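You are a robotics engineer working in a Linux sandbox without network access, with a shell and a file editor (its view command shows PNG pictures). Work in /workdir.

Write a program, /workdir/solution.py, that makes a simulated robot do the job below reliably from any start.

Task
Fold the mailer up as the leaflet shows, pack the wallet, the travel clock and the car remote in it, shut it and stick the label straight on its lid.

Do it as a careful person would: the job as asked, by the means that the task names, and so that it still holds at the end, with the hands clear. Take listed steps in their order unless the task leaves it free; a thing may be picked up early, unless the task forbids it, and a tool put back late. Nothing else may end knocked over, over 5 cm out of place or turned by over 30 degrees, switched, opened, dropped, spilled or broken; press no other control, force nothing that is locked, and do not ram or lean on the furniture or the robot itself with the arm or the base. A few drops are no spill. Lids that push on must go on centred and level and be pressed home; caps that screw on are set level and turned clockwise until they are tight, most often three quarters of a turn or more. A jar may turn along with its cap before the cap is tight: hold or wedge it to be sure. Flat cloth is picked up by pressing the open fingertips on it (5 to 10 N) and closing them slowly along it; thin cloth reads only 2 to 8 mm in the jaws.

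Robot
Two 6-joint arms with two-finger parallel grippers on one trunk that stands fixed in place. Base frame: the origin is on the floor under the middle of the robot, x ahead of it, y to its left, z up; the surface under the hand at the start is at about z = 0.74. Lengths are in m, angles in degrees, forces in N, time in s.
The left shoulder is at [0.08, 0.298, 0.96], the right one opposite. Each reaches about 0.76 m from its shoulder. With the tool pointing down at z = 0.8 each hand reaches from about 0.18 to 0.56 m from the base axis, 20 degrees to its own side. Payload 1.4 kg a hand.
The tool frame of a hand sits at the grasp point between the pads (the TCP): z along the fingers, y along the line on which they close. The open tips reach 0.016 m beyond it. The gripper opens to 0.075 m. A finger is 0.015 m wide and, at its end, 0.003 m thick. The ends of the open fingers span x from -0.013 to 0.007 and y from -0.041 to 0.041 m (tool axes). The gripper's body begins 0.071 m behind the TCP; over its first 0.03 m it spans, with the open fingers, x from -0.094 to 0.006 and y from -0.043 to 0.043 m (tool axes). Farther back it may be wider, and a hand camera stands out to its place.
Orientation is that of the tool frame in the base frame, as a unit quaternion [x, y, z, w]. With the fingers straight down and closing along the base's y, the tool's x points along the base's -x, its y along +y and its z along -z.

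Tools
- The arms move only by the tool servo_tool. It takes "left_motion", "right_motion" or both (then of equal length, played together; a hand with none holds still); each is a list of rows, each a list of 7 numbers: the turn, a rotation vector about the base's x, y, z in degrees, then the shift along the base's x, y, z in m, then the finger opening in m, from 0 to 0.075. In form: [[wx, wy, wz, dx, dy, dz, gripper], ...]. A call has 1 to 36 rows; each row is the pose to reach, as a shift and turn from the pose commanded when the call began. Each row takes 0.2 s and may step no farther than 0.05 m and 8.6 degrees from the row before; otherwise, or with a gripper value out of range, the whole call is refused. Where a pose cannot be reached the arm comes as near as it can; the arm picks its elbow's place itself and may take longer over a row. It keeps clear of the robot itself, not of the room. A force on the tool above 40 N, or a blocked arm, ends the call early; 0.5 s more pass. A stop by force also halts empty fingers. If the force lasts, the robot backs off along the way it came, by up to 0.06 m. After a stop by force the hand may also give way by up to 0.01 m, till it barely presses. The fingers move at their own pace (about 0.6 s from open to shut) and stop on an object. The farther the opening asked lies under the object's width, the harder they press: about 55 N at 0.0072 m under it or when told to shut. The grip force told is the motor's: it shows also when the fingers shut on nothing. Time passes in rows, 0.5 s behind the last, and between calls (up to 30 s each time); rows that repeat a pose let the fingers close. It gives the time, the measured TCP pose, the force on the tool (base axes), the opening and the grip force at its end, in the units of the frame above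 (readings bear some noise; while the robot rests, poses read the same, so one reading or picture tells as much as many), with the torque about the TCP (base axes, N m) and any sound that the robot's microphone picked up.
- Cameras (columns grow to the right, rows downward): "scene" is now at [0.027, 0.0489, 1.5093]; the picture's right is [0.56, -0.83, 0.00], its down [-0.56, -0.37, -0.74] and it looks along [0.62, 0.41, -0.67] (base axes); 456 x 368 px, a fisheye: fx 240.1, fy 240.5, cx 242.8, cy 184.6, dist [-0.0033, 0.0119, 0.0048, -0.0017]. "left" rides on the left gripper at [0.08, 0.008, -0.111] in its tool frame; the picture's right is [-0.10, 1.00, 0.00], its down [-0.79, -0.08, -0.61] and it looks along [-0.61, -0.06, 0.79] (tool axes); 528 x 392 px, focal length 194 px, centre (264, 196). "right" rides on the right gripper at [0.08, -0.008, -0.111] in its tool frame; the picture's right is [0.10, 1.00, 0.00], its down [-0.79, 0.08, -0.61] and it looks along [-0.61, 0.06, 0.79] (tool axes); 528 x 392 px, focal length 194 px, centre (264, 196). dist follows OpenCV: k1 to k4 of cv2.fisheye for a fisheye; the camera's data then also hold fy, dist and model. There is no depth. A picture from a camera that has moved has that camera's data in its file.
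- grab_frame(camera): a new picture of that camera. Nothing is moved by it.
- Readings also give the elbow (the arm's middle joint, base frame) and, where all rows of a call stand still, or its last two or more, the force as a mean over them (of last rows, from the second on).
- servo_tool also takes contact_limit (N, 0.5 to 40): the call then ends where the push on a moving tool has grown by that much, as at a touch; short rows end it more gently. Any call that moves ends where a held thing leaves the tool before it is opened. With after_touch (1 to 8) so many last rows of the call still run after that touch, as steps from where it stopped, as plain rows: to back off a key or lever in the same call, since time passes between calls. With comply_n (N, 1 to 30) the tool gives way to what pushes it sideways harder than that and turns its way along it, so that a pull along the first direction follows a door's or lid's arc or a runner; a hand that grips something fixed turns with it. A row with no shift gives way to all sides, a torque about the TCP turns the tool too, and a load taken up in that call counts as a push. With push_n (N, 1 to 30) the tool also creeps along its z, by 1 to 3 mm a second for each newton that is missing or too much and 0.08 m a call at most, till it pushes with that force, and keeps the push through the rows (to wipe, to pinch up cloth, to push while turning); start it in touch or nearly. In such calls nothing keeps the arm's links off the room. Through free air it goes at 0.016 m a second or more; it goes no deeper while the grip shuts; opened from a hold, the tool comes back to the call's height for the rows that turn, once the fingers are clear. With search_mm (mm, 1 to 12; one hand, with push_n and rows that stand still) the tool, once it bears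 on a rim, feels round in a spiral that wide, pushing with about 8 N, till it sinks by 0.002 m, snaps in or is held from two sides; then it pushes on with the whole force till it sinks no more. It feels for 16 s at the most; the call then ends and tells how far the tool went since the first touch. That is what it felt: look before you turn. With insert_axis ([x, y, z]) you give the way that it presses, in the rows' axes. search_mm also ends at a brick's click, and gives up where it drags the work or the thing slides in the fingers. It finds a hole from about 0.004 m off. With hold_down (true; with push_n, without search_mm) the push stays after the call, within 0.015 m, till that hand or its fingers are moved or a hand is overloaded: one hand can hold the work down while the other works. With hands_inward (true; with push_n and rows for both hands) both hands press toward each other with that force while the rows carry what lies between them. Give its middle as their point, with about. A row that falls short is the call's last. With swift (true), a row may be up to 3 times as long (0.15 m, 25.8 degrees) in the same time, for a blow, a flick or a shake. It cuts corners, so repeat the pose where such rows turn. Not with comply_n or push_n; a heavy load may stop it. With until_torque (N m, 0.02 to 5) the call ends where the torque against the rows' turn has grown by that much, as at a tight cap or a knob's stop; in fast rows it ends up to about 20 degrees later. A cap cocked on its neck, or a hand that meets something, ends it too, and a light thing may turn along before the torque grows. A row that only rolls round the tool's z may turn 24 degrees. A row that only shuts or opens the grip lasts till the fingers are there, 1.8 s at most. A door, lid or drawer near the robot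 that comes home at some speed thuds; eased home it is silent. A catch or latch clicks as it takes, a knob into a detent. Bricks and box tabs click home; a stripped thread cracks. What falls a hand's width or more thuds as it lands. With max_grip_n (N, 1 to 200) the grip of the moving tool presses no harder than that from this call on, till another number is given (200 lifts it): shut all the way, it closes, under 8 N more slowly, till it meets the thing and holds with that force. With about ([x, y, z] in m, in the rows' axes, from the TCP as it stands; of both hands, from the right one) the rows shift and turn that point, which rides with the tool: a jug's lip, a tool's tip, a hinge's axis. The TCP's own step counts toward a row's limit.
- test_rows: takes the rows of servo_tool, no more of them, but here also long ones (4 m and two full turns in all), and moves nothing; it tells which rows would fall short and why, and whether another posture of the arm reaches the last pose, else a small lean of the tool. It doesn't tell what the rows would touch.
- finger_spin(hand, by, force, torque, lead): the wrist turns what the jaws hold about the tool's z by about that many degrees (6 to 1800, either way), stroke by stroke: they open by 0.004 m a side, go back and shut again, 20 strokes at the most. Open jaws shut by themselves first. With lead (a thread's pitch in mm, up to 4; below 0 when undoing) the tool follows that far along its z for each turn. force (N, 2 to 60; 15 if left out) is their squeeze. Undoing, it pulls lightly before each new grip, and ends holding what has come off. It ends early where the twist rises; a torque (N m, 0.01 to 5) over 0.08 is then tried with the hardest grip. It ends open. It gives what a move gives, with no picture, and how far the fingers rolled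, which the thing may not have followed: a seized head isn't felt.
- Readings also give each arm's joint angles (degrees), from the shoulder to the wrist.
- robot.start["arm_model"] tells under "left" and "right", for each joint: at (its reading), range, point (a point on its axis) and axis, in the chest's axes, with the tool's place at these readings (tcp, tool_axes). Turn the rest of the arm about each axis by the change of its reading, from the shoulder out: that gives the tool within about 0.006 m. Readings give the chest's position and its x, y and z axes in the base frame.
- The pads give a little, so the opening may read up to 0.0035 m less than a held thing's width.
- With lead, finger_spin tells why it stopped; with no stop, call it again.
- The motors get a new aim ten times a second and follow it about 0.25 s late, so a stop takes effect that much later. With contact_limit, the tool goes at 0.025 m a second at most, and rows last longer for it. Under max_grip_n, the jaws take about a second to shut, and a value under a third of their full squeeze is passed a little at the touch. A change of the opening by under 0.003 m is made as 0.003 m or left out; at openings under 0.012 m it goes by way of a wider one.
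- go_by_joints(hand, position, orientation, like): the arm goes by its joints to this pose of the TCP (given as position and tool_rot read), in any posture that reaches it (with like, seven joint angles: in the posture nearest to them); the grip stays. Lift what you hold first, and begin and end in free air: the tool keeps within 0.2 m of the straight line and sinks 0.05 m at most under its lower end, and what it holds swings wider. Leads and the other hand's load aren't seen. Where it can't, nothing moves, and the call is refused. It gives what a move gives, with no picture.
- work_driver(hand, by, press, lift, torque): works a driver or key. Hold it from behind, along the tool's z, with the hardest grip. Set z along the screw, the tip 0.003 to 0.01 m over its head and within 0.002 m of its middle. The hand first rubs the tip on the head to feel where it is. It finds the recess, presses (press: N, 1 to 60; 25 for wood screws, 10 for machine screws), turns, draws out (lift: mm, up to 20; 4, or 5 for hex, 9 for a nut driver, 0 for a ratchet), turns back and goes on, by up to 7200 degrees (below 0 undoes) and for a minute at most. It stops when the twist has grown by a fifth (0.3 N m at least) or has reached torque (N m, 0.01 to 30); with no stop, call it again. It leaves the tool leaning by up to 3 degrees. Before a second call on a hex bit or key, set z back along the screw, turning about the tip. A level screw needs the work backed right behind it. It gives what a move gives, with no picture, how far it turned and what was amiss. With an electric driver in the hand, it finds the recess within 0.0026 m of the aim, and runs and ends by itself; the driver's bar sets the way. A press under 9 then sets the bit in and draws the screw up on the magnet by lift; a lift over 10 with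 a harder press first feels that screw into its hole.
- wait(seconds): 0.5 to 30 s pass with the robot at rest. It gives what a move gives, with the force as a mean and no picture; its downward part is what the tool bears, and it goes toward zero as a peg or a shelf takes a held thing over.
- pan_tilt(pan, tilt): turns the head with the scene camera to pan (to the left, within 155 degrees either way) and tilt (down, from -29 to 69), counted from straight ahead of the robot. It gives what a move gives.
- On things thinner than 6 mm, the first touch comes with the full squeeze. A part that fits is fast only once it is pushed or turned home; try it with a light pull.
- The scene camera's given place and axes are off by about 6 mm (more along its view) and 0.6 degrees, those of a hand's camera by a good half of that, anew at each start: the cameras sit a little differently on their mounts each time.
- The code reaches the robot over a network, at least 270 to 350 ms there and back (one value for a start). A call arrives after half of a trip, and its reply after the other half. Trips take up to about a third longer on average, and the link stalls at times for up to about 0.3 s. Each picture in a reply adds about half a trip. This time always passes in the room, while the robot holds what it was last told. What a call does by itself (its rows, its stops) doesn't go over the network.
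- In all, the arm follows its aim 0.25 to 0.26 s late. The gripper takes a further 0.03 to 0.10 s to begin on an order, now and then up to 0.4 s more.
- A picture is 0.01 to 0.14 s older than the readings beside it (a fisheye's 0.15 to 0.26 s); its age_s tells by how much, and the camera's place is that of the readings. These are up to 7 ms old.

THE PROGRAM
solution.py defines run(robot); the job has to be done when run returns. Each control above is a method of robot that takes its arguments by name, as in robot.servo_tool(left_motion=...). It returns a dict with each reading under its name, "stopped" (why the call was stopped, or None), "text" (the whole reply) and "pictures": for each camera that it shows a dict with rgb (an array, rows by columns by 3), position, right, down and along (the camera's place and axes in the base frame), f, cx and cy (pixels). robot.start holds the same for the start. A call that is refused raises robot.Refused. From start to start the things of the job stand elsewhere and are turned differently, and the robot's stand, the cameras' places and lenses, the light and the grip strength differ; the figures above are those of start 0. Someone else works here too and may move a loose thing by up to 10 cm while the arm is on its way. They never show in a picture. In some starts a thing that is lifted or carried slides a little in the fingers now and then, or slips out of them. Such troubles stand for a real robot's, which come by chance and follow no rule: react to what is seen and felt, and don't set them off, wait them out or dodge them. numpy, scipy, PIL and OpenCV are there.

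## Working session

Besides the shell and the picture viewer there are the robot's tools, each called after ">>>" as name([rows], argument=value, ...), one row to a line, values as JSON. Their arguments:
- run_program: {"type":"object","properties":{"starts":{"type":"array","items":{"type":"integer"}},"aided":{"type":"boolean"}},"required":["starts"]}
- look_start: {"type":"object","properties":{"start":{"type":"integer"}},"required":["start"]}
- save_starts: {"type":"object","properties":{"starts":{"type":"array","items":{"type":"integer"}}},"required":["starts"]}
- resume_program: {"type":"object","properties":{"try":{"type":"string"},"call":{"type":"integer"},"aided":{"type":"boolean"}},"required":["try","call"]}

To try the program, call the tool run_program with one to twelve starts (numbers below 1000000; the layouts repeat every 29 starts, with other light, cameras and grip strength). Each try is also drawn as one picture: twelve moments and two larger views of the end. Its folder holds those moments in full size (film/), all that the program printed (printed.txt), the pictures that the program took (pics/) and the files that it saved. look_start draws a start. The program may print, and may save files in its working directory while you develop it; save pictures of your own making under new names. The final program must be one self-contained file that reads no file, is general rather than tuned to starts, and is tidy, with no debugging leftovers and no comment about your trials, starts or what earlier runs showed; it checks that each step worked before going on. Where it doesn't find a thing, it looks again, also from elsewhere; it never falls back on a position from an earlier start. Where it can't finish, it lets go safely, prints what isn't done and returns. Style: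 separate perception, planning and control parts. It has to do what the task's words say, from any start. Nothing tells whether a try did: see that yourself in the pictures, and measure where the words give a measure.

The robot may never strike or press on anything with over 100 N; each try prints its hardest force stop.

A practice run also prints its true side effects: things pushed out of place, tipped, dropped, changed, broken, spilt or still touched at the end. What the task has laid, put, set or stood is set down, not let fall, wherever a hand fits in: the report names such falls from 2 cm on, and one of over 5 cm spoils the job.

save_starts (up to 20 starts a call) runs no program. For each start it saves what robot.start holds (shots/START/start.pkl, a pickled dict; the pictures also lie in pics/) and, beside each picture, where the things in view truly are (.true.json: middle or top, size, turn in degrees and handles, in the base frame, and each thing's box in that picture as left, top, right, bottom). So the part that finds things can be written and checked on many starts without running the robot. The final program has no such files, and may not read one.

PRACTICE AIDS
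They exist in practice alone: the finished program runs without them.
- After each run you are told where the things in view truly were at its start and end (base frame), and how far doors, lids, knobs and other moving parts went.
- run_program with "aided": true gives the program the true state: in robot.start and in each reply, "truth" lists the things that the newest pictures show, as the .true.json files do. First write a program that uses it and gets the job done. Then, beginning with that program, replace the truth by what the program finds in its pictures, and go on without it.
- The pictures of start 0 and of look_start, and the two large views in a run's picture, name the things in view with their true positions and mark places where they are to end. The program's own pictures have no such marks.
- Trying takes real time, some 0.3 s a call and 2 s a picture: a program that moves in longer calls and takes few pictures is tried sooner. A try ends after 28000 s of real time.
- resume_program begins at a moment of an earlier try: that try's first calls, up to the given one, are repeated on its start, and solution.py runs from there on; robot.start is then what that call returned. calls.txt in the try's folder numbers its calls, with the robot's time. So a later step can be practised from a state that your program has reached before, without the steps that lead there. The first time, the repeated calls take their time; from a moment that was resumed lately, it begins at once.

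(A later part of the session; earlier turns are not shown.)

```bash
cd /workdir; sed -n 304,470p src/3_planning.py
```

```text
            *sweep(lambda a: at(a, 100 - a, push=3), 25, 70, dwell=3),
            *sweep(lambda a: at(a, ramp(a, [35, 65], [50, 35])), 65, 35), at(35, 50, 30, dwell=3), at(35, 50, 30, radius=110, pace=20)]


def on_roll(z, grip, press=0, x=95, swing=0, heel=0, **timing):
    """The palm on the rolled-over side, a finger each side of it. heel is the inner tip's push against the palm."""
    axes = rot(Y, -swing) @ stance(44)
    return Aim((x, -32, z), axes, grip, (0, 0, -press), edge=8, depth=76, torque=np.cross(axes @ [-0.008, 0, 0.073], (heel, 0, 0)),
               **timing)


def roll_side():
    """The open jaws catch outer and inner wall as a V, stand it up and close it."""
    def fork(x, z, lean, grip=75, force=(0, 0, 0), y=5, **timing):
        return Aim((x, y, z), rot(Y, lean) @ stance(36), grip, force, finger=1, **timing)

    def vee(outer, fold, height, push):
        up, inward = cs(outer), cs(outer + 90)
        top = [98, 1.5] + 72 * up + 6 * cs(outer + ramp(fold, [105, 170], [12, 55]))
        inner_tip = top + 48 * cs(outer + fold) + 2 * cs(outer + fold - 90)
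        across = [98, 1.5] + height * up - 1.5 * inward - inner_tip
        return fork(*inner_tip, -bearing(*across), np.hypot(*across), (push * inward[0], 0, push * inward[1]),
                    ramp(fold, [105, 170], [5, 10]))

    return [fork(200, 150, 30, 20), fork(197, 90, 30, 20, pace=20, dwell=2), fork(170, 94, 40, 45, pace=6),
            fork(134, 97, 50, force=(-1, 0, 0), pace=6), fork(112, 83, 50, force=(-1, 0, -1), pace=6, dwell=2),
            vee(45, 105, 66, 1).but(pace=6, dwell=4),
            *sweep(lambda a: vee(a, ramp(a, [45, 65], [105, 98]), ramp(a, [45, 70], [66, 55]), 2), 50, 90, pace=5, dwell=2),
            *sweep(lambda f: vee(90, f, ramp(f, [100, 165], [55, 29]), 1), 105, 165, pace=4, dwell=3), on_roll(88, 16, dwell=3)]


def lean_on_roll(press):
    """The palm presses the roll down while the inner finger alone leans on the inner wall."""
    return [on_roll(84, 26, x=97), on_roll(76, 26, x=97, pace=5), on_roll(75, 26, 10, 97, pace=5, dwell=2),
            on_roll(75, 26, 10, 96, 8, 6, dwell=2), on_roll(75, 26, press, 96, 8, 10, dwell=2)]


def leave_roll():
    return [on_roll(78, 26, x=96, dwell=1), on_roll(90, 26), on_roll(170, 26, pace=20).shifted((0, -28, 0))]


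def on_tuck(grip, press=0, up=0, angle=0, **timing):
    c, s = cs(angle)
    return Aim((45 + up, 49 - (32 + up) * s, 167.5 + (32 + up) * c), rot(X, angle) @ stance(0, 50, 90), grip, (0, 0, -press), **timing)


def hold_tuck():
    return [on_tuck(30, up=50, pace=20), on_tuck(30, dwell=3), on_tuck(0, dwell=3), on_tuck(0, 8, dwell=1)]


def fold_wing(peak):
    def at(a, effort=1, out=48, up=55, off=0):
        marks = [0, 40, 100, 160]
        axes = stance(0, ramp(a, marks, [42, 48, 52, 65]), 30, ramp(a, marks, [-22, -25, -30, -50]))
        wing = part(RIGHT, 'wing')
        return behind_panel(wing, {'back': 90, wing: a}, (87 + out, 120 + up), axes, effort * ramp(a, [0, 15, 160], [0, 3.5, 3]), off)

    return [Aim((210, 70, 170), stance(0, 45, 30, -25)), at(0, 0, 90, off=20).but(pace=20), at(0, 0, off=12).but(pace=20),
            *overfold(at, 5, peak, 6), *sweep(lambda a: at(a, 0), peak - 10, 80, 10), at(80, 0, off=20),
            at(80, 0, up=120, off=70)]


def hold_wing(angle):
    c, s = cs(angle)
    axes = rot(Z, 90 - angle) @ stance(55)
    at = Aim((87 + 42 * c, 49 - 42 * s, 124.5), axes, dwell=3)
    return [at.drawn_back(90, grip=25, dwell=0, pace=20), at.but(grip=25), at, at.but(force=np.array([0., 0, -2]), dwell=1)]


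def crease_tuck():
    """From the hold on the tuck flap, bends it forward and lets go."""
    return [*sweep(lambda a: on_tuck(0, 6, angle=a), 0, 70, pace=8, dwell=2), *sweep(lambda a: on_tuck(0, angle=a), 65, 45, pace=8),
            on_tuck(30, angle=45, dwell=2), on_tuck(30, up=55, angle=45, pace=20), on_tuck(75, up=55, angle=20, pace=20)]


def lid_points(lid, tuck, on_flap, on_lid):
    """(y, z) of two points on the outer faces of the tuck flap and of the lid, so far from the crease between them."""
    crease = np.array([49, 72.5]) + 95 * cs(lid + 90)
    return crease + on_flap * cs(lid + tuck + 90) + 1.5 * cs(lid + tuck), crease - on_lid * cs(lid + 90) + 1.5 * cs(lid)


def across_lid(point, forward, grip, force, finger=1, lean=25):
    return Aim((0, *point), rot(X, forward) @ stance(0, lean, 90), grip, (0, *force), finger=finger, edge=5, pace=8)


def push_tuck(angle, effort=1., off=0, radius=42):
    """The front finger on the tuck flap, the other behind the lid."""
    c, s = cs(angle)
    point = lid_points(0, angle, radius, 0)[0] + [ramp(angle, [50, 90], [2, 0]), 0] + off * cs(angle)
    force = effort * ramp(angle, [38, 70], [1, 5.5])
    return across_lid(point, ramp(angle, [60, 115], [0, -8]), 75, (-0.8 * force * c, -force * s), lean=ramp(angle, [35, 100], [52, 48]))


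def fold_tuck():
    return [push_tuck(15, 0, 20, 85).but(pace=20), push_tuck(38, 0, 15).but(pace=20, dwell=2), *sweep(push_tuck, 40, 140, pace=8, dwell=3),
            *sweep(lambda a: push_tuck(a, 0), 130, 80, 10, pace=8), push_tuck(80, 0, 8, 34).but(dwell=2),
            *sweep(lambda a: push_tuck(a, ramp(a, [80, 120], [0, 0.5]), radius=34), 80, 115, pace=8, dwell=2)]


def clasp_lid(lid, wider=0, push=0):
    """The jaws round the V of lid and tuck flap."""
    on_flap, on_lid = lid_points(lid, 122, 34, 22)
    across = on_lid - on_flap
    return across_lid(on_flap, bearing(*across), np.hypot(*across) + wider, (0.3 * push, -push - ramp(lid, [0, 20], [0, 4])),
                      lean=ramp(lid, [5, 50], [48, 28]))


def push_lid(lid, press, forward=0, grip=60):
    return across_lid(lid_points(lid, 0, 0, 24)[1], forward, grip, (0, -press), finger=-1)


def lower_lid():
    return sweep(clasp_lid, 5, 70, pace=8, dwell=2)


def press_lid_home(press=12):
    return [push_lid(70, 4, 20, 38), push_lid(70, 4, 10, 48), push_lid(70, 4), *sweep(lambda a: push_lid(a, 6), 75, 90, pace=5),
            push_lid(90, press).but(dwell=3), push_lid(90, 0), push_lid(90, 0).shifted((0, 0, 50))]


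def watch_points():
    """Places beside the mailer from which a hand's camera sees it whole, the best first."""
    return [Aim(point, stance(*angles), 75, pace=30, dwell=2)
            for point, angles in (((200, 15, 165), (18, 45, 62)), ((210, -40, 190), (30, 35, 45)), ((180, 30, 210), (10, 30, 80)))]


# ---- The items and the label -----------------------------------------------------------------------------------------

# Where each item lies in the box, and the leads of the fingers with which it can be put there.
PACKING = {'remote': (np.eye(3), np.array([38, 3, 7.]), (40,)),
           'clock': (np.eye(3), np.array([-28, 3, 7.]), (40,)),
           'wallet': (rot(X, 13) @ rot(Z, -90), np.array([0, 9, 31.]), (20, 10, 28, 0))}
ANY_LEAD = (20, 30, 10, 40, 0, -12, -24)


def grasp(name, forward):
    """The jaws across an item, in its frame."""
    return Aim((0, 0.3 * forward, 5.5), stance(forward), min(ITEM_SIZES[name][0] + 24, 75))


def load_of(name, forward):
    """Spheres in the tool's frame that cover an item in the jaws."""
    (R, p), (width, length, height) = grasp(name, forward).tool, ITEM_SIZES[name]
    middles = np.array([(x * (width / 2 - 10), y * (length / 2 - 10), height / 2) for x in (-1, 0, 1) for y in (-1, -1 / 3, 1 / 3, 1)])
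    return np.c_[(middles - p) @ R, np.full(len(middles), 14.)]


def take_up(hold):
    return [hold.drawn_back(70, dwell=2), hold.but(dwell=1), hold.but(grip=0, dwell=3), hold.shifted((0, 0, 35), grip=0)]


def is_gripped(name, width):
    """Whether an opening of the jaws fits an item. The wallet squashes."""
    return -10 < width - ITEM_SIZES[name][0] < 5


def put_down(hold, width):
    return [hold.shifted((0, 0, 35), grip=0), hold.but(grip=0, pace=7, dwell=2), hold.but(grip=width + 12, dwell=3),
            hold.drawn_back(70, grip=width + 12, pace=15)]


def put_in_box(name, forward):
    R, t, _ = PACKING[name]
    hold, loose = grasp(name, forward).moved(R, t).but(grip=0), ITEM_SIZES[name][0] + 5
    over = hold.shifted((0, -8, 86 - t[2]), pace=15)
    return [over.shifted((0, -70, 25)), over.but(dwell=1), hold.but(pace=8, dwell=2), hold.but(grip=loose, dwell=3),
            over.but(grip=loose, pace=10), over.shifted((0, -70, 25), grip=loose, pace=20)]
```

```bash
cd /workdir; cat src/4_control.py
```

```text
# ======================================================================================================================
# Control
# ======================================================================================================================

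NOTHING = np.zeros((0, 4))


class Hand:
    """One arm: its readings, its last waypoint and what its motors were last told.

    The joints are springs with friction. The motors are told to go beyond a waypoint by what the wanted force bends the
    arm, and to lead in the way that each joint last turned.
    """

    LAG = np.array([0.15, 0.28, 0.24, 0.17, 0.22, 0.2])

    def __init__(self, side):
        self.side, self.name = side, NAME[side]
        self.arm = self.nominal = Arm(side)
        self.load = NOTHING

    def read(self, reply):
        self.pose = (Rotation.from_quat(reply[f'{self.name}_tool_rot']).as_matrix(),
                     1000 * np.array(reply[f'{self.name}_position']) - TABLE_TOP)
        joints = np.delete(reply[f'{self.name}_joint angles'], 2) - [0, 0, 0, 0, 90, 0]
        self.motors = (joints * [self.side, 1, 1, 1, self.side, self.side] + self.nominal.solve(*self.pose)) / 2
        self.width = 1000 * reply[f'{self.name}_width']

    def rest(self, grip):
        """Takes the measured pose as the commanded one."""
        self.sent, self.lead, self.grip = self.nominal.solve(*self.pose), np.zeros(6), grip
        self.settle(self.arm.from_motors(self.sent))

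    def settle(self, q):
        R, p = self.arm.tool(q)
        self.q, self.aim = q, Aim(p, R, self.grip, depth=16)

    def bent_motors(self):
        """The motors' angles, less what the links give under the load that the motors' springs show."""
        return self.motors - Arm.SAG * (self.sent - self.LAG * self.lead - self.motors) / (Arm.GIVE - Arm.SAG)

    def tool(self):
        return self.arm.tool(self.arm.from_motors(self.bent_motors()))

    def miss(self):
        """The way from where the tool's point is to where it should be."""
        R, p = self.tool()
        return self.aim.point - p - R @ self.aim.at

    def spheres(self):
        return self.arm.spheres(self.q, max(self.grip, self.width), self.load)

    def steps(self, q, grip, torques=0):
        """Rows of motor angles and opening that go through joint angles."""
        if self.arm.slack(q + Arm.GIVE * torques).min() < 0:
            raise Trouble(f'the {self.name} hand cannot reach that far')
        rows = []
        for joints, motors in zip(q, self.arm.to_motors(q) + Arm.GIVE * torques):
            self.lead, self.q = np.clip(self.lead + (joints - self.q) / 0.08, -1, 1), joints
            rows.append([*(motors + self.LAG * self.lead), grip])
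        self.grip = grip
        return rows

    def rows_for(self, aim):
        (R0, p0), (R, p) = self.aim.tool, aim.tool
        effort = np.r_[aim.force - self.aim.force, 10 * (aim.torque - self.aim.torque)]
        need = max(np.linalg.norm(p - p0) / aim.pace, np.linalg.norm(turn_between(R0, R)) / 6, np.linalg.norm(effort) / 2.5)
        return max(1, int(np.ceil(need - 1e-6)))

    def straight_to(self, aim, count, dwell):
        share = np.minimum(np.arange(1, count + dwell + 1) / count, 1)[:, None]
        R0, p0 = self.aim.tool
        R = rotation(share * turn_between(R0, aim.axes)) @ R0
        point, force, torque = (a + share * (b - a) for a, b in ((p0 + R0 @ aim.at, aim.point), (self.aim.force, aim.force),
                                                                 (self.aim.torque, aim.torque)))
        q = self.arm.solve(R, point - R @ aim.at)
        rows = self.steps(q, aim.grip, self.arm.torques(self.arm.links(q), point, force, torque))
        self.aim = aim
        return rows

    def by_joints(self, route, grip, pace):
        rows = []
        for a, b in zip(route, route[1:]):
            R, p = self.arm.tool(np.linspace(a, b, 11))
            need = max(np.linalg.norm(np.diff(p, axis=0), axis=1).max() / pace,
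                       np.linalg.norm(turn_between(R[:-1], R[1:]), axis=1).max() / 7.5)
            count = int(np.ceil(10 * need + 0.5))
            share = np.minimum(np.arange(1, count + 2) / (count - 0.5), 1)[:, None]
            rows += self.steps(a + share * (b - a), grip)
        self.settle(route[-1])
        return rows


class Rig:
    """Both arms and the cameras."""

    def __init__(self, robot, world):
        self.robot, self.world = robot, world
        self.hands = {side: Hand(side) for side in SIDES}
        self.clicks = 0
        self.read(robot.start)
        for hand in self.hands.values():
            hand.rest(hand.width)
            self.anchor(hand)

    def read(self, reply):
        self.clicks += str(reply.get('heard', '')).count('click')
        for hand in self.hands.values():
            hand.read(reply)

    def grab(self, camera):
        name = NAME.get(camera, camera)
        return self.robot.grab_frame(camera=name)['pictures'][name]

    def turn_head(self, pan, tilt):
        self.read(self.robot.pan_tilt(pan=pan, tilt=tilt))
        self.read(self.robot.wait(seconds=0.5))

    def anchor(self, hand):
        """Makes sure of the commanded pose, from which all rows count. The hand is in free air."""
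        R, p = hand.nominal.tool(hand.sent)
        self.read(self.robot.go_by_joints(hand=hand.name, position=((p + TABLE_TOP) / 1000).tolist(),
                                          orientation=Rotation.from_matrix(R).as_quat().tolist()))
        hand.adrift = False

    def play(self, rows, **options):
        """Sends each hand's rows of motor angles and opening. The shorter list waits at its end."""
        count = max(map(len, rows.values()))
        tracks = {side: np.array([[*self.hands[side].sent, r[0][6]], *r] + [r[-1]] * (count - len(r))) for side, r in rows.items()}
        splits = np.ones(count)
        for side, track in tracks.items():
            R, p = self.hands[side].nominal.tool(track[:, :6])
            splits = np.max([splits, np.linalg.norm(np.diff(p, axis=0), axis=1) / 45,
                             np.linalg.norm(turn_between(R[:-1], R[1:]), axis=1) / 8.2], axis=0)
        times = np.concatenate([n + np.arange(1, k + 1) / k for n, k in enumerate(np.ceil(splits).astype(int))])
        tracks = {side: np.stack([np.interp(times, np.arange(count + 1), column) for column in track.T], 1)
                  for side, track in tracks.items()}
        while count := min(36, *map(len, tracks.values())):
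            done = self.send({side: track[:count] for side, track in tracks.items()}, options)
            tracks = {side: track[done:] for side, track in tracks.items()}

    def send(self, tracks, options):
        """One call. Gives the number of rows done: after a slip from the jaws the rest is still to do."""
        motions = {}
        for side, track in tracks.items():
            hand = self.hands[side]
            (R0, p0), (R, p) = hand.nominal.tool(hand.sent), hand.nominal.tool(track[:, :6])
            motions[f'{hand.name}_motion'] = np.hstack([turn_between(R0, R), (p - p0) / 1000, track[:, 6:].clip(0, 75) / 1000]).tolist()
            hand.sent = track[-1, :6]
        reply = self.robot.servo_tool(**motions, **options)
        self.read(reply)
        stop = reply['stopped'] or next((key for key in reply if 'out of reach' in key), None)
        if not stop:
            return len(track)
        if 'held thing' not in stop or any(len(self.hands[side].load) for side in tracks):
            for hand in self.hands.values():
                hand.rest(hand.grip if hand.width > hand.grip else hand.width)
                hand.adrift = True
            raise Trouble(stop)
        done, back = int(re.search(r'row (\d+)', stop)[1]), {}
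        for side, hand in self.hands.items():
            goal = tracks[side][done - 1] if side in tracks else [*hand.sent, hand.grip]
            hand.sent = hand.nominal.solve(*hand.pose)
            back[side] = list(np.linspace([*hand.sent, goal[6]], goal, 6)[1:])
        self.play(back)
        return done

    def move(self, plans, **options):
        """Takes hands straight through their waypoints; in step if they have equally many."""
        plans = {side: aims for side, aims in plans.items() if aims}
        groups = [list(plans)] if len(set(map(len, plans.values()))) == 1 else [[side] for side in plans]
        rows = {side: [] for side in plans}
        try:
            for group in groups:
                for aims in zip(*(plans[side] for side in group)):
                    count = max(self.hands[side].rows_for(aim) for side, aim in zip(group, aims))
                    for side, aim in zip(group, aims):
                        rows[side] += self.hands[side].straight_to(aim, count, max(a.dwell for a in aims))
        except Trouble:
            for hand in self.hands.values():
                hand.settle(hand.arm.from_motors(hand.motors))
            raise
        if rows:
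            self.play(rows, **options)

    def follow(self, side, aims):
        """Takes a hand through waypoints, and sees to it that it gets to the firm ones."""
        start = 0
        for count, aim in enumerate(aims, 1):
            if aim.firm:
                self.move({side: aims[start:count]})
                self.trim(side, unit(aim.force)[None], limit=1 + 2 * np.linalg.norm(aim.force))
                start = count
        self.move({side: aims[start:]})

    def travel(self, side, aim, but=(), pace=35):
        """Takes a hand through free air to a waypoint."""
        hand, goal = self.hands[side], self.hands[side].arm.solve(*aim.tool)
        if hand.arm.slack(goal) < 0:
            raise Trouble(f'the {hand.name} hand cannot reach that far')
        route = arm_route(hand, goal, max(aim.grip, hand.width), self.world.obstacles(but), self.hands[-side])
        rows = hand.by_joints(route, aim.grip, pace)
        self.play({side: rows + rows[-1:] * aim.dwell})
        if hand.adrift:
            self.anchor(hand)

    def trim(self, side, directions, tolerance=2, limit=12):
        """Corrects the force of the last waypoint till the tool's point is there, as seen along some directions."""
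        hand = self.hands[side]
        for _ in range(3):
            miss = directions @ hand.miss()
            if np.linalg.norm(miss) < tolerance:
                break
            levers = hand.arm.torques(hand.arm.links(hand.q), hand.aim.point, directions)
            give = 1000 * (levers * np.radians(Arm.GIVE)) @ levers.T
            force = hand.aim.force + np.linalg.solve(give, miss) @ directions
            self.move({side: [hand.aim.but(force=force * min(1, limit / np.linalg.norm(force)), dwell=2)]})

    def set_down(self, side):
        """Lowers what a hand carries till it touches something."""
        hand = self.hands[side]
        R, p = hand.tool()
        hand.settle(hand.arm.solve(R, p))
        with contextlib.suppress(Trouble):
            self.move({side: [Aim((*p[:2], 20), R, hand.grip, depth=16, pace=5)]}, contact_limit=5)

    def withdraw(self, side):
        """Eases off, lets go and draws the fingers back, wherever they are."""
        hand = self.hands[side]
        if len(hand.load) and hand.width > 20:
            self.set_down(side)
        R, p = hand.tool()
        here = Aim(p, R, hand.grip, depth=16, dwell=1)
        opened = here.but(grip=min(75, hand.width + 14), dwell=3)
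        ways = [opened.shifted(way, dwell=0) for way in (-70 * R[:, 2], (0, 0, 70), -30 * R[:, 2])]
        hand.load = NOTHING
        hand.settle(hand.arm.solve(R, p))
        self.move({side: [here, opened] + [way for way in ways if hand.arm.slack(hand.arm.solve(*way.tool)) > 1][:1]})
```

```bash
cd /workdir; cat src/5_job.py
```

```text
# ======================================================================================================================
# The job
# ======================================================================================================================

class Worker:
    """What all steps share: doing manoeuvres on the mailer, looking at it and trying again."""

    def __init__(self, robot):
        self.world = World()
        self.rig = Rig(robot, self.world)
        self.hands, self.poses, self.folds = self.rig.hands, self.world.poses, self.world.folds
        self.eyes = Eyes(self.rig, self.world)
        self.planner = Planner(self.world, self.hands)
        self.holds = {}                     # for each hand that holds the mailer, the mailer's pose as that hand has it

    def go_on(self, plans):
        plans = {side: placed(aims, side, self.holds.get(side, self.poses['mailer'])) for side, aims in plans.items()}
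        if len(plans) == 1:
            self.rig.follow(*plans.popitem())
        else:
            self.rig.move(plans)

    def do(self, plans):
        for side, aims in plans.items():
            self.rig.travel(side, aims[0].for_side(side).placed(self.poses['mailer']))
        self.go_on({side: aims[1:] for side, aims in plans.items()})

    def hold(self, plans):
        self.do(plans)
        self.holds.update({side: self.poses['mailer'] for side in plans})

    def release(self, plans):
        self.go_on({side: aims[-2::-1] for side, aims in plans.items()})
        for side in plans:
            del self.holds[side]

    def slide(self, holds, stage):
        """The hands that hold the mailer at these waypoints take it to its place for a stage."""
        if not self.planner.is_placed(stage):
            start = self.poses['mailer']
            route = poses_between(start, start + pose_change(start, self.planner.places[stage]))
            self.rig.move({side: [aim.for_side(side).placed(pose) for pose in route] for side, aim in holds.items()})
            self.poses['mailer'] = route[-1]
            self.holds.update({side: route[-1] for side in holds})

    def go_to(self, side, aim):
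        if np.linalg.norm(self.hands[side].aim.tool[1] - aim.tool[1]) > 25:
            self.rig.travel(side, aim)

    def park(self):
        for side in SIDES:
            self.go_to(side, parked(side))

    def look(self, scans=None):
        """Measures the mailer with all cameras, if need be again with the free hands out of the way."""
        for where in (self.planner.watch_point, parked, self.planner.watch_point):
            for side in SIDES:
                if side not in self.holds:
                    self.go_to(side, where(side))
            if self.eyes.track_mailer(self.eyes.pictures('scene', *SIDES), scans or {}):
                return
        raise Trouble('the mailer is not to be made out')

    def back_off(self):
        for side, hand in self.hands.items():
            middles, radii = hand.spheres()
            if hand.adrift or len(hand.load) or min(clearance(middles, radii, self.world.obstacles()), (middles[:, 2] - radii).min()) < 10:
                self.rig.withdraw(side)
        self.holds.clear()

    def attempt(self, step, *arguments):
        """Does a step, and gets the hands free if it is interrupted. Tells whether it ran through."""
        try:
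            step(*arguments)
            return True
        except Trouble as trouble:
            print(f'Interrupted: {trouble}.')
            self.back_off()
            return False

    def until(self, done, step, check, failure, tries=4):
        """Repeats a step, which is told how often it has been tried, and a check, till it has worked."""
        for count in range(tries):
            if done():
                return
            self.attempt(step, count)
            check()
        if not done():
            raise Trouble(failure)

    def crease(self, name, least, step, scan, tries=4):
        """Repeats a step till a fold stands at an angle at least."""
        def check():
            self.world.loose.add(name)
            self.look({name: scan})

        self.until(lambda: self.folds[name] >= least, step, check, f'the {name} panel does not stay folded', tries)


class Preparer(Worker):
    """Finding the things, making room and bringing the blank to where it is folded."""

    HEAD_POSES = ((0, 60), (25, 52), (-25, 52))

    def survey(self):
        self.park()
        self.rig.turn_head(*self.HEAD_POSES[0])
        picture, = self.eyes.pictures('scene')
        self.world.table = find_table(picture)
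        self.world.leaflet = find_leaflet(picture, self.world)
        self.poses['mailer'] = self.look_round('mailer', self.eyes.find_blank, picture)
        self.poses['feeder'] = self.poses['label'] = self.look_round('label', self.eyes.find_feeder, picture)
        for name in ITEM_SIZES:
            self.locate(name, picture)

    def look_round(self, name, find, picture):
        """What a finder makes of the picture, or else of new ones with the hands parked and the head turned."""
        found = find(picture)
        if found is None:
            self.park()
            for head in self.HEAD_POSES:
                self.rig.turn_head(*head)
                if (found := find(*self.eyes.pictures('scene'))) is not None:
                    break
            self.rig.turn_head(*self.HEAD_POSES[0])
        if found is None:
            raise Trouble(f'the {name} is not to be seen')
        return found

    def locate(self, name, picture=None):
        picture = picture or self.eyes.pictures('scene')[0]
        self.poses[name] = self.look_round(name, lambda view: self.eyes.find_item(name, view), picture)

    def calibrate(self):
        """Measures the errors of the arms and the cameras from views of the flat blank."""
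        self.eyes.calibration.placings.append(self.poses['mailer'])
        self.eyes.calibrate('scene')
        for side in SIDES:
            seen = 0
            for view in itertools.chain(self.planner.calibration_views(side), self.planner.calibration_views(side, 14)):
                if not self.attempt(self.rig.travel, side, view):
                    continue
                self.eyes.notice_shift()
                seen += self.eyes.calibrate(side)
                if seen == 8:
                    break
            if seen < 5:
                raise Trouble(f'the {NAME[side]} hand does not see the blank')
            self.go_to(side, parked(side))
        self.eyes.calibrate('scene')
        picture, = self.eyes.pictures('scene')
        self.poses['feeder'] = self.poses['label'] = self.look_round('label', self.eyes.find_feeder, picture)

    def pick_up(self, name, leads):
        """Takes up an item, if some grasp has room, and gives that grasp."""
        for _ in range(5):
            self.locate(name)
            choices = self.planner.grasps(name, self.poses[name], leads, self.world.obstacles(but=(name,)))
            if not choices:
                return None
            side, lead, turn = choices[0]
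            hand, planned = self.hands[side], self.poses[name]
            self.go_to(-side, parked(-side))
            self.rig.travel(side, take_up(grasp(name, lead).placed(planned + [0, 0, turn]))[0])
            if not self.eyes.close_up(name, side) or np.linalg.norm(pose_change(planned, self.poses[name]) * [1, 1, 2]) > 35:
                self.go_to(side, parked(side))
                continue
            *close, lift = take_up(grasp(name, lead).placed(self.poses[name] + [0, 0, turn]))
            self.rig.move({side: close})
            if is_gripped(name, hand.width):
                hand.load = load_of(name, lead)
                self.rig.move({side: [lift]})
                return side, lead, turn
            self.rig.withdraw(side)
        raise Trouble(f'the {name} cannot be taken up')

    def carry(self, name, side, aims):
        """Takes the item in a hand to the first waypoint, and sets it down by the others."""
        hand = self.hands[side]
        self.rig.travel(side, aims[0], but=(name,), pace=25)
        if not is_gripped(name, hand.width):
            raise Trouble(f'the {name} has slipped out of the jaws')
        hand.load = NOTHING
        self.rig.move({side: aims[1:]})

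    def put_aside(self, name, space):
        """Moves an item to where it is out of the way and can be taken up for packing."""
        for _ in range(4):
            if choice := self.pick_up(name, ANY_LEAD):
                break
            side, aims, end = self.planner.raking(name)
            self.rig.travel(side, aims[0])
            self.rig.move({side: aims[1:]})
            self.poses[name] = end
            self.go_to(side, parked(side))
        else:
            raise Trouble(f'the {name} is out of reach')
        side, lead, turn = choice
        pose = self.planner.resting_place(name, side, lead, turn, space)
        pose = self.poses[name] + [0, 0, turn] if pose is None else pose
        self.carry(name, side, put_down(grasp(name, lead).placed(pose), ITEM_SIZES[name][0]))
        self.poses[name] = pose
        self.go_to(side, parked(side))

    def clear_the_way(self, stages, route=()):
        """Puts aside the items that lie in the way of some stages and of the blank's route."""
        space = self.planner.work_space(stages, route)
        for name in sorted(ITEM_SIZES, key=lambda name: -abs(self.poses[name][1])):
            self.until(lambda: clearance(*space, self.world.shape(name)) > 14, lambda _: self.put_aside(name, space),
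                       lambda: self.locate(name), f'the {name} lies in the way')

    def place_blank(self):
        def stroke(_):
            route = self.planner.blank_route()
            self.clear_the_way(list(self.planner.stages), route)
            plans, end = self.planner.drag_stroke(route)
            for side, aims in plans.items():
                self.rig.travel(side, aims[0])
            self.rig.move({side: aims[1:] for side, aims in plans.items()})
            self.poses['mailer'] = end

        self.planner.plan_places()
        self.until(lambda: self.planner.is_placed('prise'), stroke, self.look, 'the blank does not get to its place', 12)
        self.clear_the_way(list(self.planner.stages))


class Job(Preparer):
    """The steps of the leaflet."""

    def raise_inner_walls(self):
        """They are the handles by which the blank is held."""
        def prise(side, attempt):
            hold = {-side: hold_far_outer_wall(16 + 2 * attempt)}
            self.hold(hold)
            self.do({side: prise_inner_wall(8 + 1.2 * attempt)})
            self.release(hold)

        self.look()
        for side in SIDES:
            self.crease(part(side, 'inner'), 30, lambda attempt: prise(side, attempt), range(0, 75, 4), 5)

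    def take_inner_walls(self, stage):
        """Both hands hold the blank by the upright inner walls, at its place for a stage."""
        self.go_on({side: [on_inner_wall(90, press=2)] for side in self.holds})
        self.hold({side: hold_inner_wall(self.folds[part(side, 'inner')]) for side in SIDES if side not in self.holds})
        self.slide({side: on_inner_wall(90, press=1) for side in SIDES}, stage)

    def anchor_blank(self):
        """The right hand alone goes on holding the blank down, which would otherwise rock back on its lid."""
        self.go_on({RIGHT: [on_inner_wall(ANCHORED, press=2), on_inner_wall(ANCHORED, press=12, dwell=1)]})
        self.release({LEFT: hold_inner_wall(50)})
        self.folds['right inner'] = ANCHORED

    def raise_long_walls(self):
        def tilt(wall):
            lead = TILTS[wall][1]
            self.take_inner_walls(wall)
            for side in SIDES:
                self.go_on({side: regrip_inner_wall(0, lead)})
            self.go_on({side: tilt_base(wall) for side in SIDES})
            for side in SIDES:
                self.go_on({side: regrip_inner_wall(lead, 0)})
            self.anchor_blank()

        def move(_):
            self.take_inner_walls('walls')
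            self.anchor_blank()

        def push(wall, count):
            if RIGHT not in self.holds:
                self.hold({RIGHT: hold_inner_wall(self.folds['right inner'], ANCHORED, 12)})
                self.look()
            self.do({LEFT: {'front': push_front_wall, 'back': push_back_wall}[wall](self.folds[wall], 150 + 2 * count)})

        for wall in TILTS:
            self.crease(wall, 20, lambda _: tilt(wall), range(0, 60, 4))
        self.until(lambda: self.planner.is_placed('walls'), move, self.look, 'the blank does not get to its place')
        self.world.loose.add('lid')
        for wall in ('back', 'front'):
            self.crease(wall, 74, partial(push, wall), range(20, 104, 4))
        if RIGHT in self.holds:
            self.release({RIGHT: hold_inner_wall(50, ANCHORED, 12)})
            self.look({'right inner': range(30, 80, 4)})

    def hold_front(self, side, stage):
        """A hand holds the box by its front wall, at its place for a stage."""
        if side not in self.holds:
            hold = hold_front_wall(self.folds['front'])
            self.hold({side: hold[:-1]})
            self.slide({side: hold_front_wall(90, 1)[-1]}, stage)
            self.go_on({side: hold[-1:]})
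            self.folds['front'] = 90
            self.look()

    def build_side(self, side):
        """Folds the ears in, rolls the side wall over them and presses it till its tabs click into the base."""
        outer, top, inner = (part(side, name) for name in ('outer', 'top', 'inner'))

        def holding(manoeuvre):
            def step(attempt):
                self.hold_front(-side, NAME[side])
                self.do({side: manoeuvre(attempt)})
            return step

        def roll(attempt):
            self.crease('back', 81, holding(lambda n: push_back_wall(self.folds['back'], 102 + 4 * n)), range(40, 104, 4))
            self.crease(outer, 22, holding(lambda _: hoist_side(self.folds[inner])), range(0, 70, 4))
            holding(lambda _: roll_side() + lean_on_roll(24 + attempt))(attempt)
            for grip in (22, 18, 14, 0, 14, 0, 16, 0):
                if self.rig.clicks == clicks:
                    self.go_on({side: [on_roll(75, grip, 24 + attempt, 96, 8, 10, dwell=3)]})
            self.go_on({side: leave_roll()})
            self.folds.update({outer: 90, top: 90, inner: 90})

        upright = 92 if self.folds[part(-side, 'outer')] > 80 else 105
        self.crease(part(side, 'back ear'), 65, holding(lambda n: fold_back_ear(self.folds['back'], 150 + 3 * n, upright)), range(0, 104, 6))
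        self.crease(part(side, 'front ear'), 65, holding(lambda n: fold_front_ear(145 + 3 * n)), range(0, 104, 6))
        clicks = self.rig.clicks
        self.until(lambda: self.rig.clicks > clicks, roll, self.look, f'the {NAME[side]} side does not latch', 1)
        self.world.loose -= {name for name in PANELS if name.startswith(NAME[side])}
        self.release({-side: hold_front_wall(90)})
        self.look()

    def place_box(self, stage):
        def move(_):
            self.hold_front(LEFT, stage)
            self.release({LEFT: hold_front_wall(90)})

        self.until(lambda: self.planner.is_placed(stage), move, self.look, 'the box does not get to its place')

    def pack(self, name):
        def put_in(_):
            self.place_box('pack')
            choice = self.pick_up(name, PACKING[name][2])
            if not choice:
                self.put_aside(name, self.planner.work_space(['pack'], ()))
                return
            side, lead, _ = choice
            self.carry(name, side, [aim.placed(self.poses['mailer']) for aim in put_in_box(name, lead)])
            del self.poses[name]

        self.until(lambda: name not in self.poses, put_in, self.look, f'the {name} does not get into the box', 6)

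    def fold_wings(self):
        def fold(side, attempt):
            hold = {-side: hold_tuck()}
            self.hold(hold)
            self.do({side: fold_wing(160 + 3 * attempt)})
            self.release(hold)

        self.place_box('shut')
        for side in SIDES:
            self.crease(part(side, 'wing'), 76, lambda attempt: fold(side, attempt), range(0, 110, 4))

    def shut_lid(self):
        def close(_):
            wing = {LEFT: hold_wing(self.folds['left wing'])}
            self.hold({RIGHT: hold_tuck()})
            self.hold(wing)
            self.go_on({RIGHT: crease_tuck() + fold_tuck()})
            del self.holds[RIGHT]
            self.rig.trim(RIGHT, frame(self.poses['mailer'])[0].T[1:])
            self.go_on({RIGHT: [clasp_lid(0, wider, wider / 14).but(dwell=1) for wider in (36, 28, 20, 15, 10, 5, 0)]})
            self.release(wing)
            self.go_on({RIGHT: lower_lid()})
            self.rig.trim(RIGHT, np.eye(3)[2:])
            self.go_on({RIGHT: press_lid_home()})
            self.folds.update({'lid': 90, 'tuck': 90, **both('wing', 90)})

        self.crease('lid', 86, close, range(0, 94, 3), 1)

    def stick_label(self):
        peel = [aim.placed(self.poses['label']) for aim in peel_label()]
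        self.rig.travel(RIGHT, peel[0])
        self.eyes.close_up('label', RIGHT)
        self.rig.move({RIGHT: [aim.placed(self.poses['label']) for aim in peel_label()]})
        del self.poses['label']
        self.hands[RIGHT].load = np.array([[0, 0, 40, 42.]])
        self.do({RIGHT: lay_label()})
        self.hands[RIGHT].load = NOTHING
        press = dab(10 - LABEL_SPOT, 22, 8)
        self.hold({LEFT: press})
        self.go_on({RIGHT: leave_label()})
        self.release({LEFT: press})
        self.go_to(RIGHT, parked(RIGHT))
        for x, y in itertools.product((-20, 20), (22, 0, -22)):
            self.go_on({LEFT: dab(x - LABEL_SPOT, y, 10) + dab(x - LABEL_SPOT, y, 0)[-2::-1]})
        self.look()

    def steps(self):
        return [('find the things', self.survey), ('measure the arms', self.calibrate), ('lay the blank straight', self.place_blank),
                ('raise the inner walls', self.raise_inner_walls), ('raise the long walls', self.raise_long_walls),
                *((f'build the {NAME[side]} side', partial(self.build_side, side)) for side in SIDES),
                *((f'pack the {name}', partial(self.pack, name)) for name in PACKING),
                ('fold the wings', self.fold_wings), ('shut the lid', self.shut_lid), ('stick the label on', self.stick_label)]


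def run(robot):
    job = Job(robot)
    steps = job.steps()
    try:
        while steps:
            steps[0][1]()
            del steps[0]
    except (Trouble, robot.Refused) as trouble:
        print(f'Giving up: {trouble}. Not done: {", ".join(title for title, _ in steps)}.')
    try:
        job.back_off()
        job.park()
    except (Trouble, robot.Refused) as trouble:
        print(f'The hands are not parked: {trouble}.')
```

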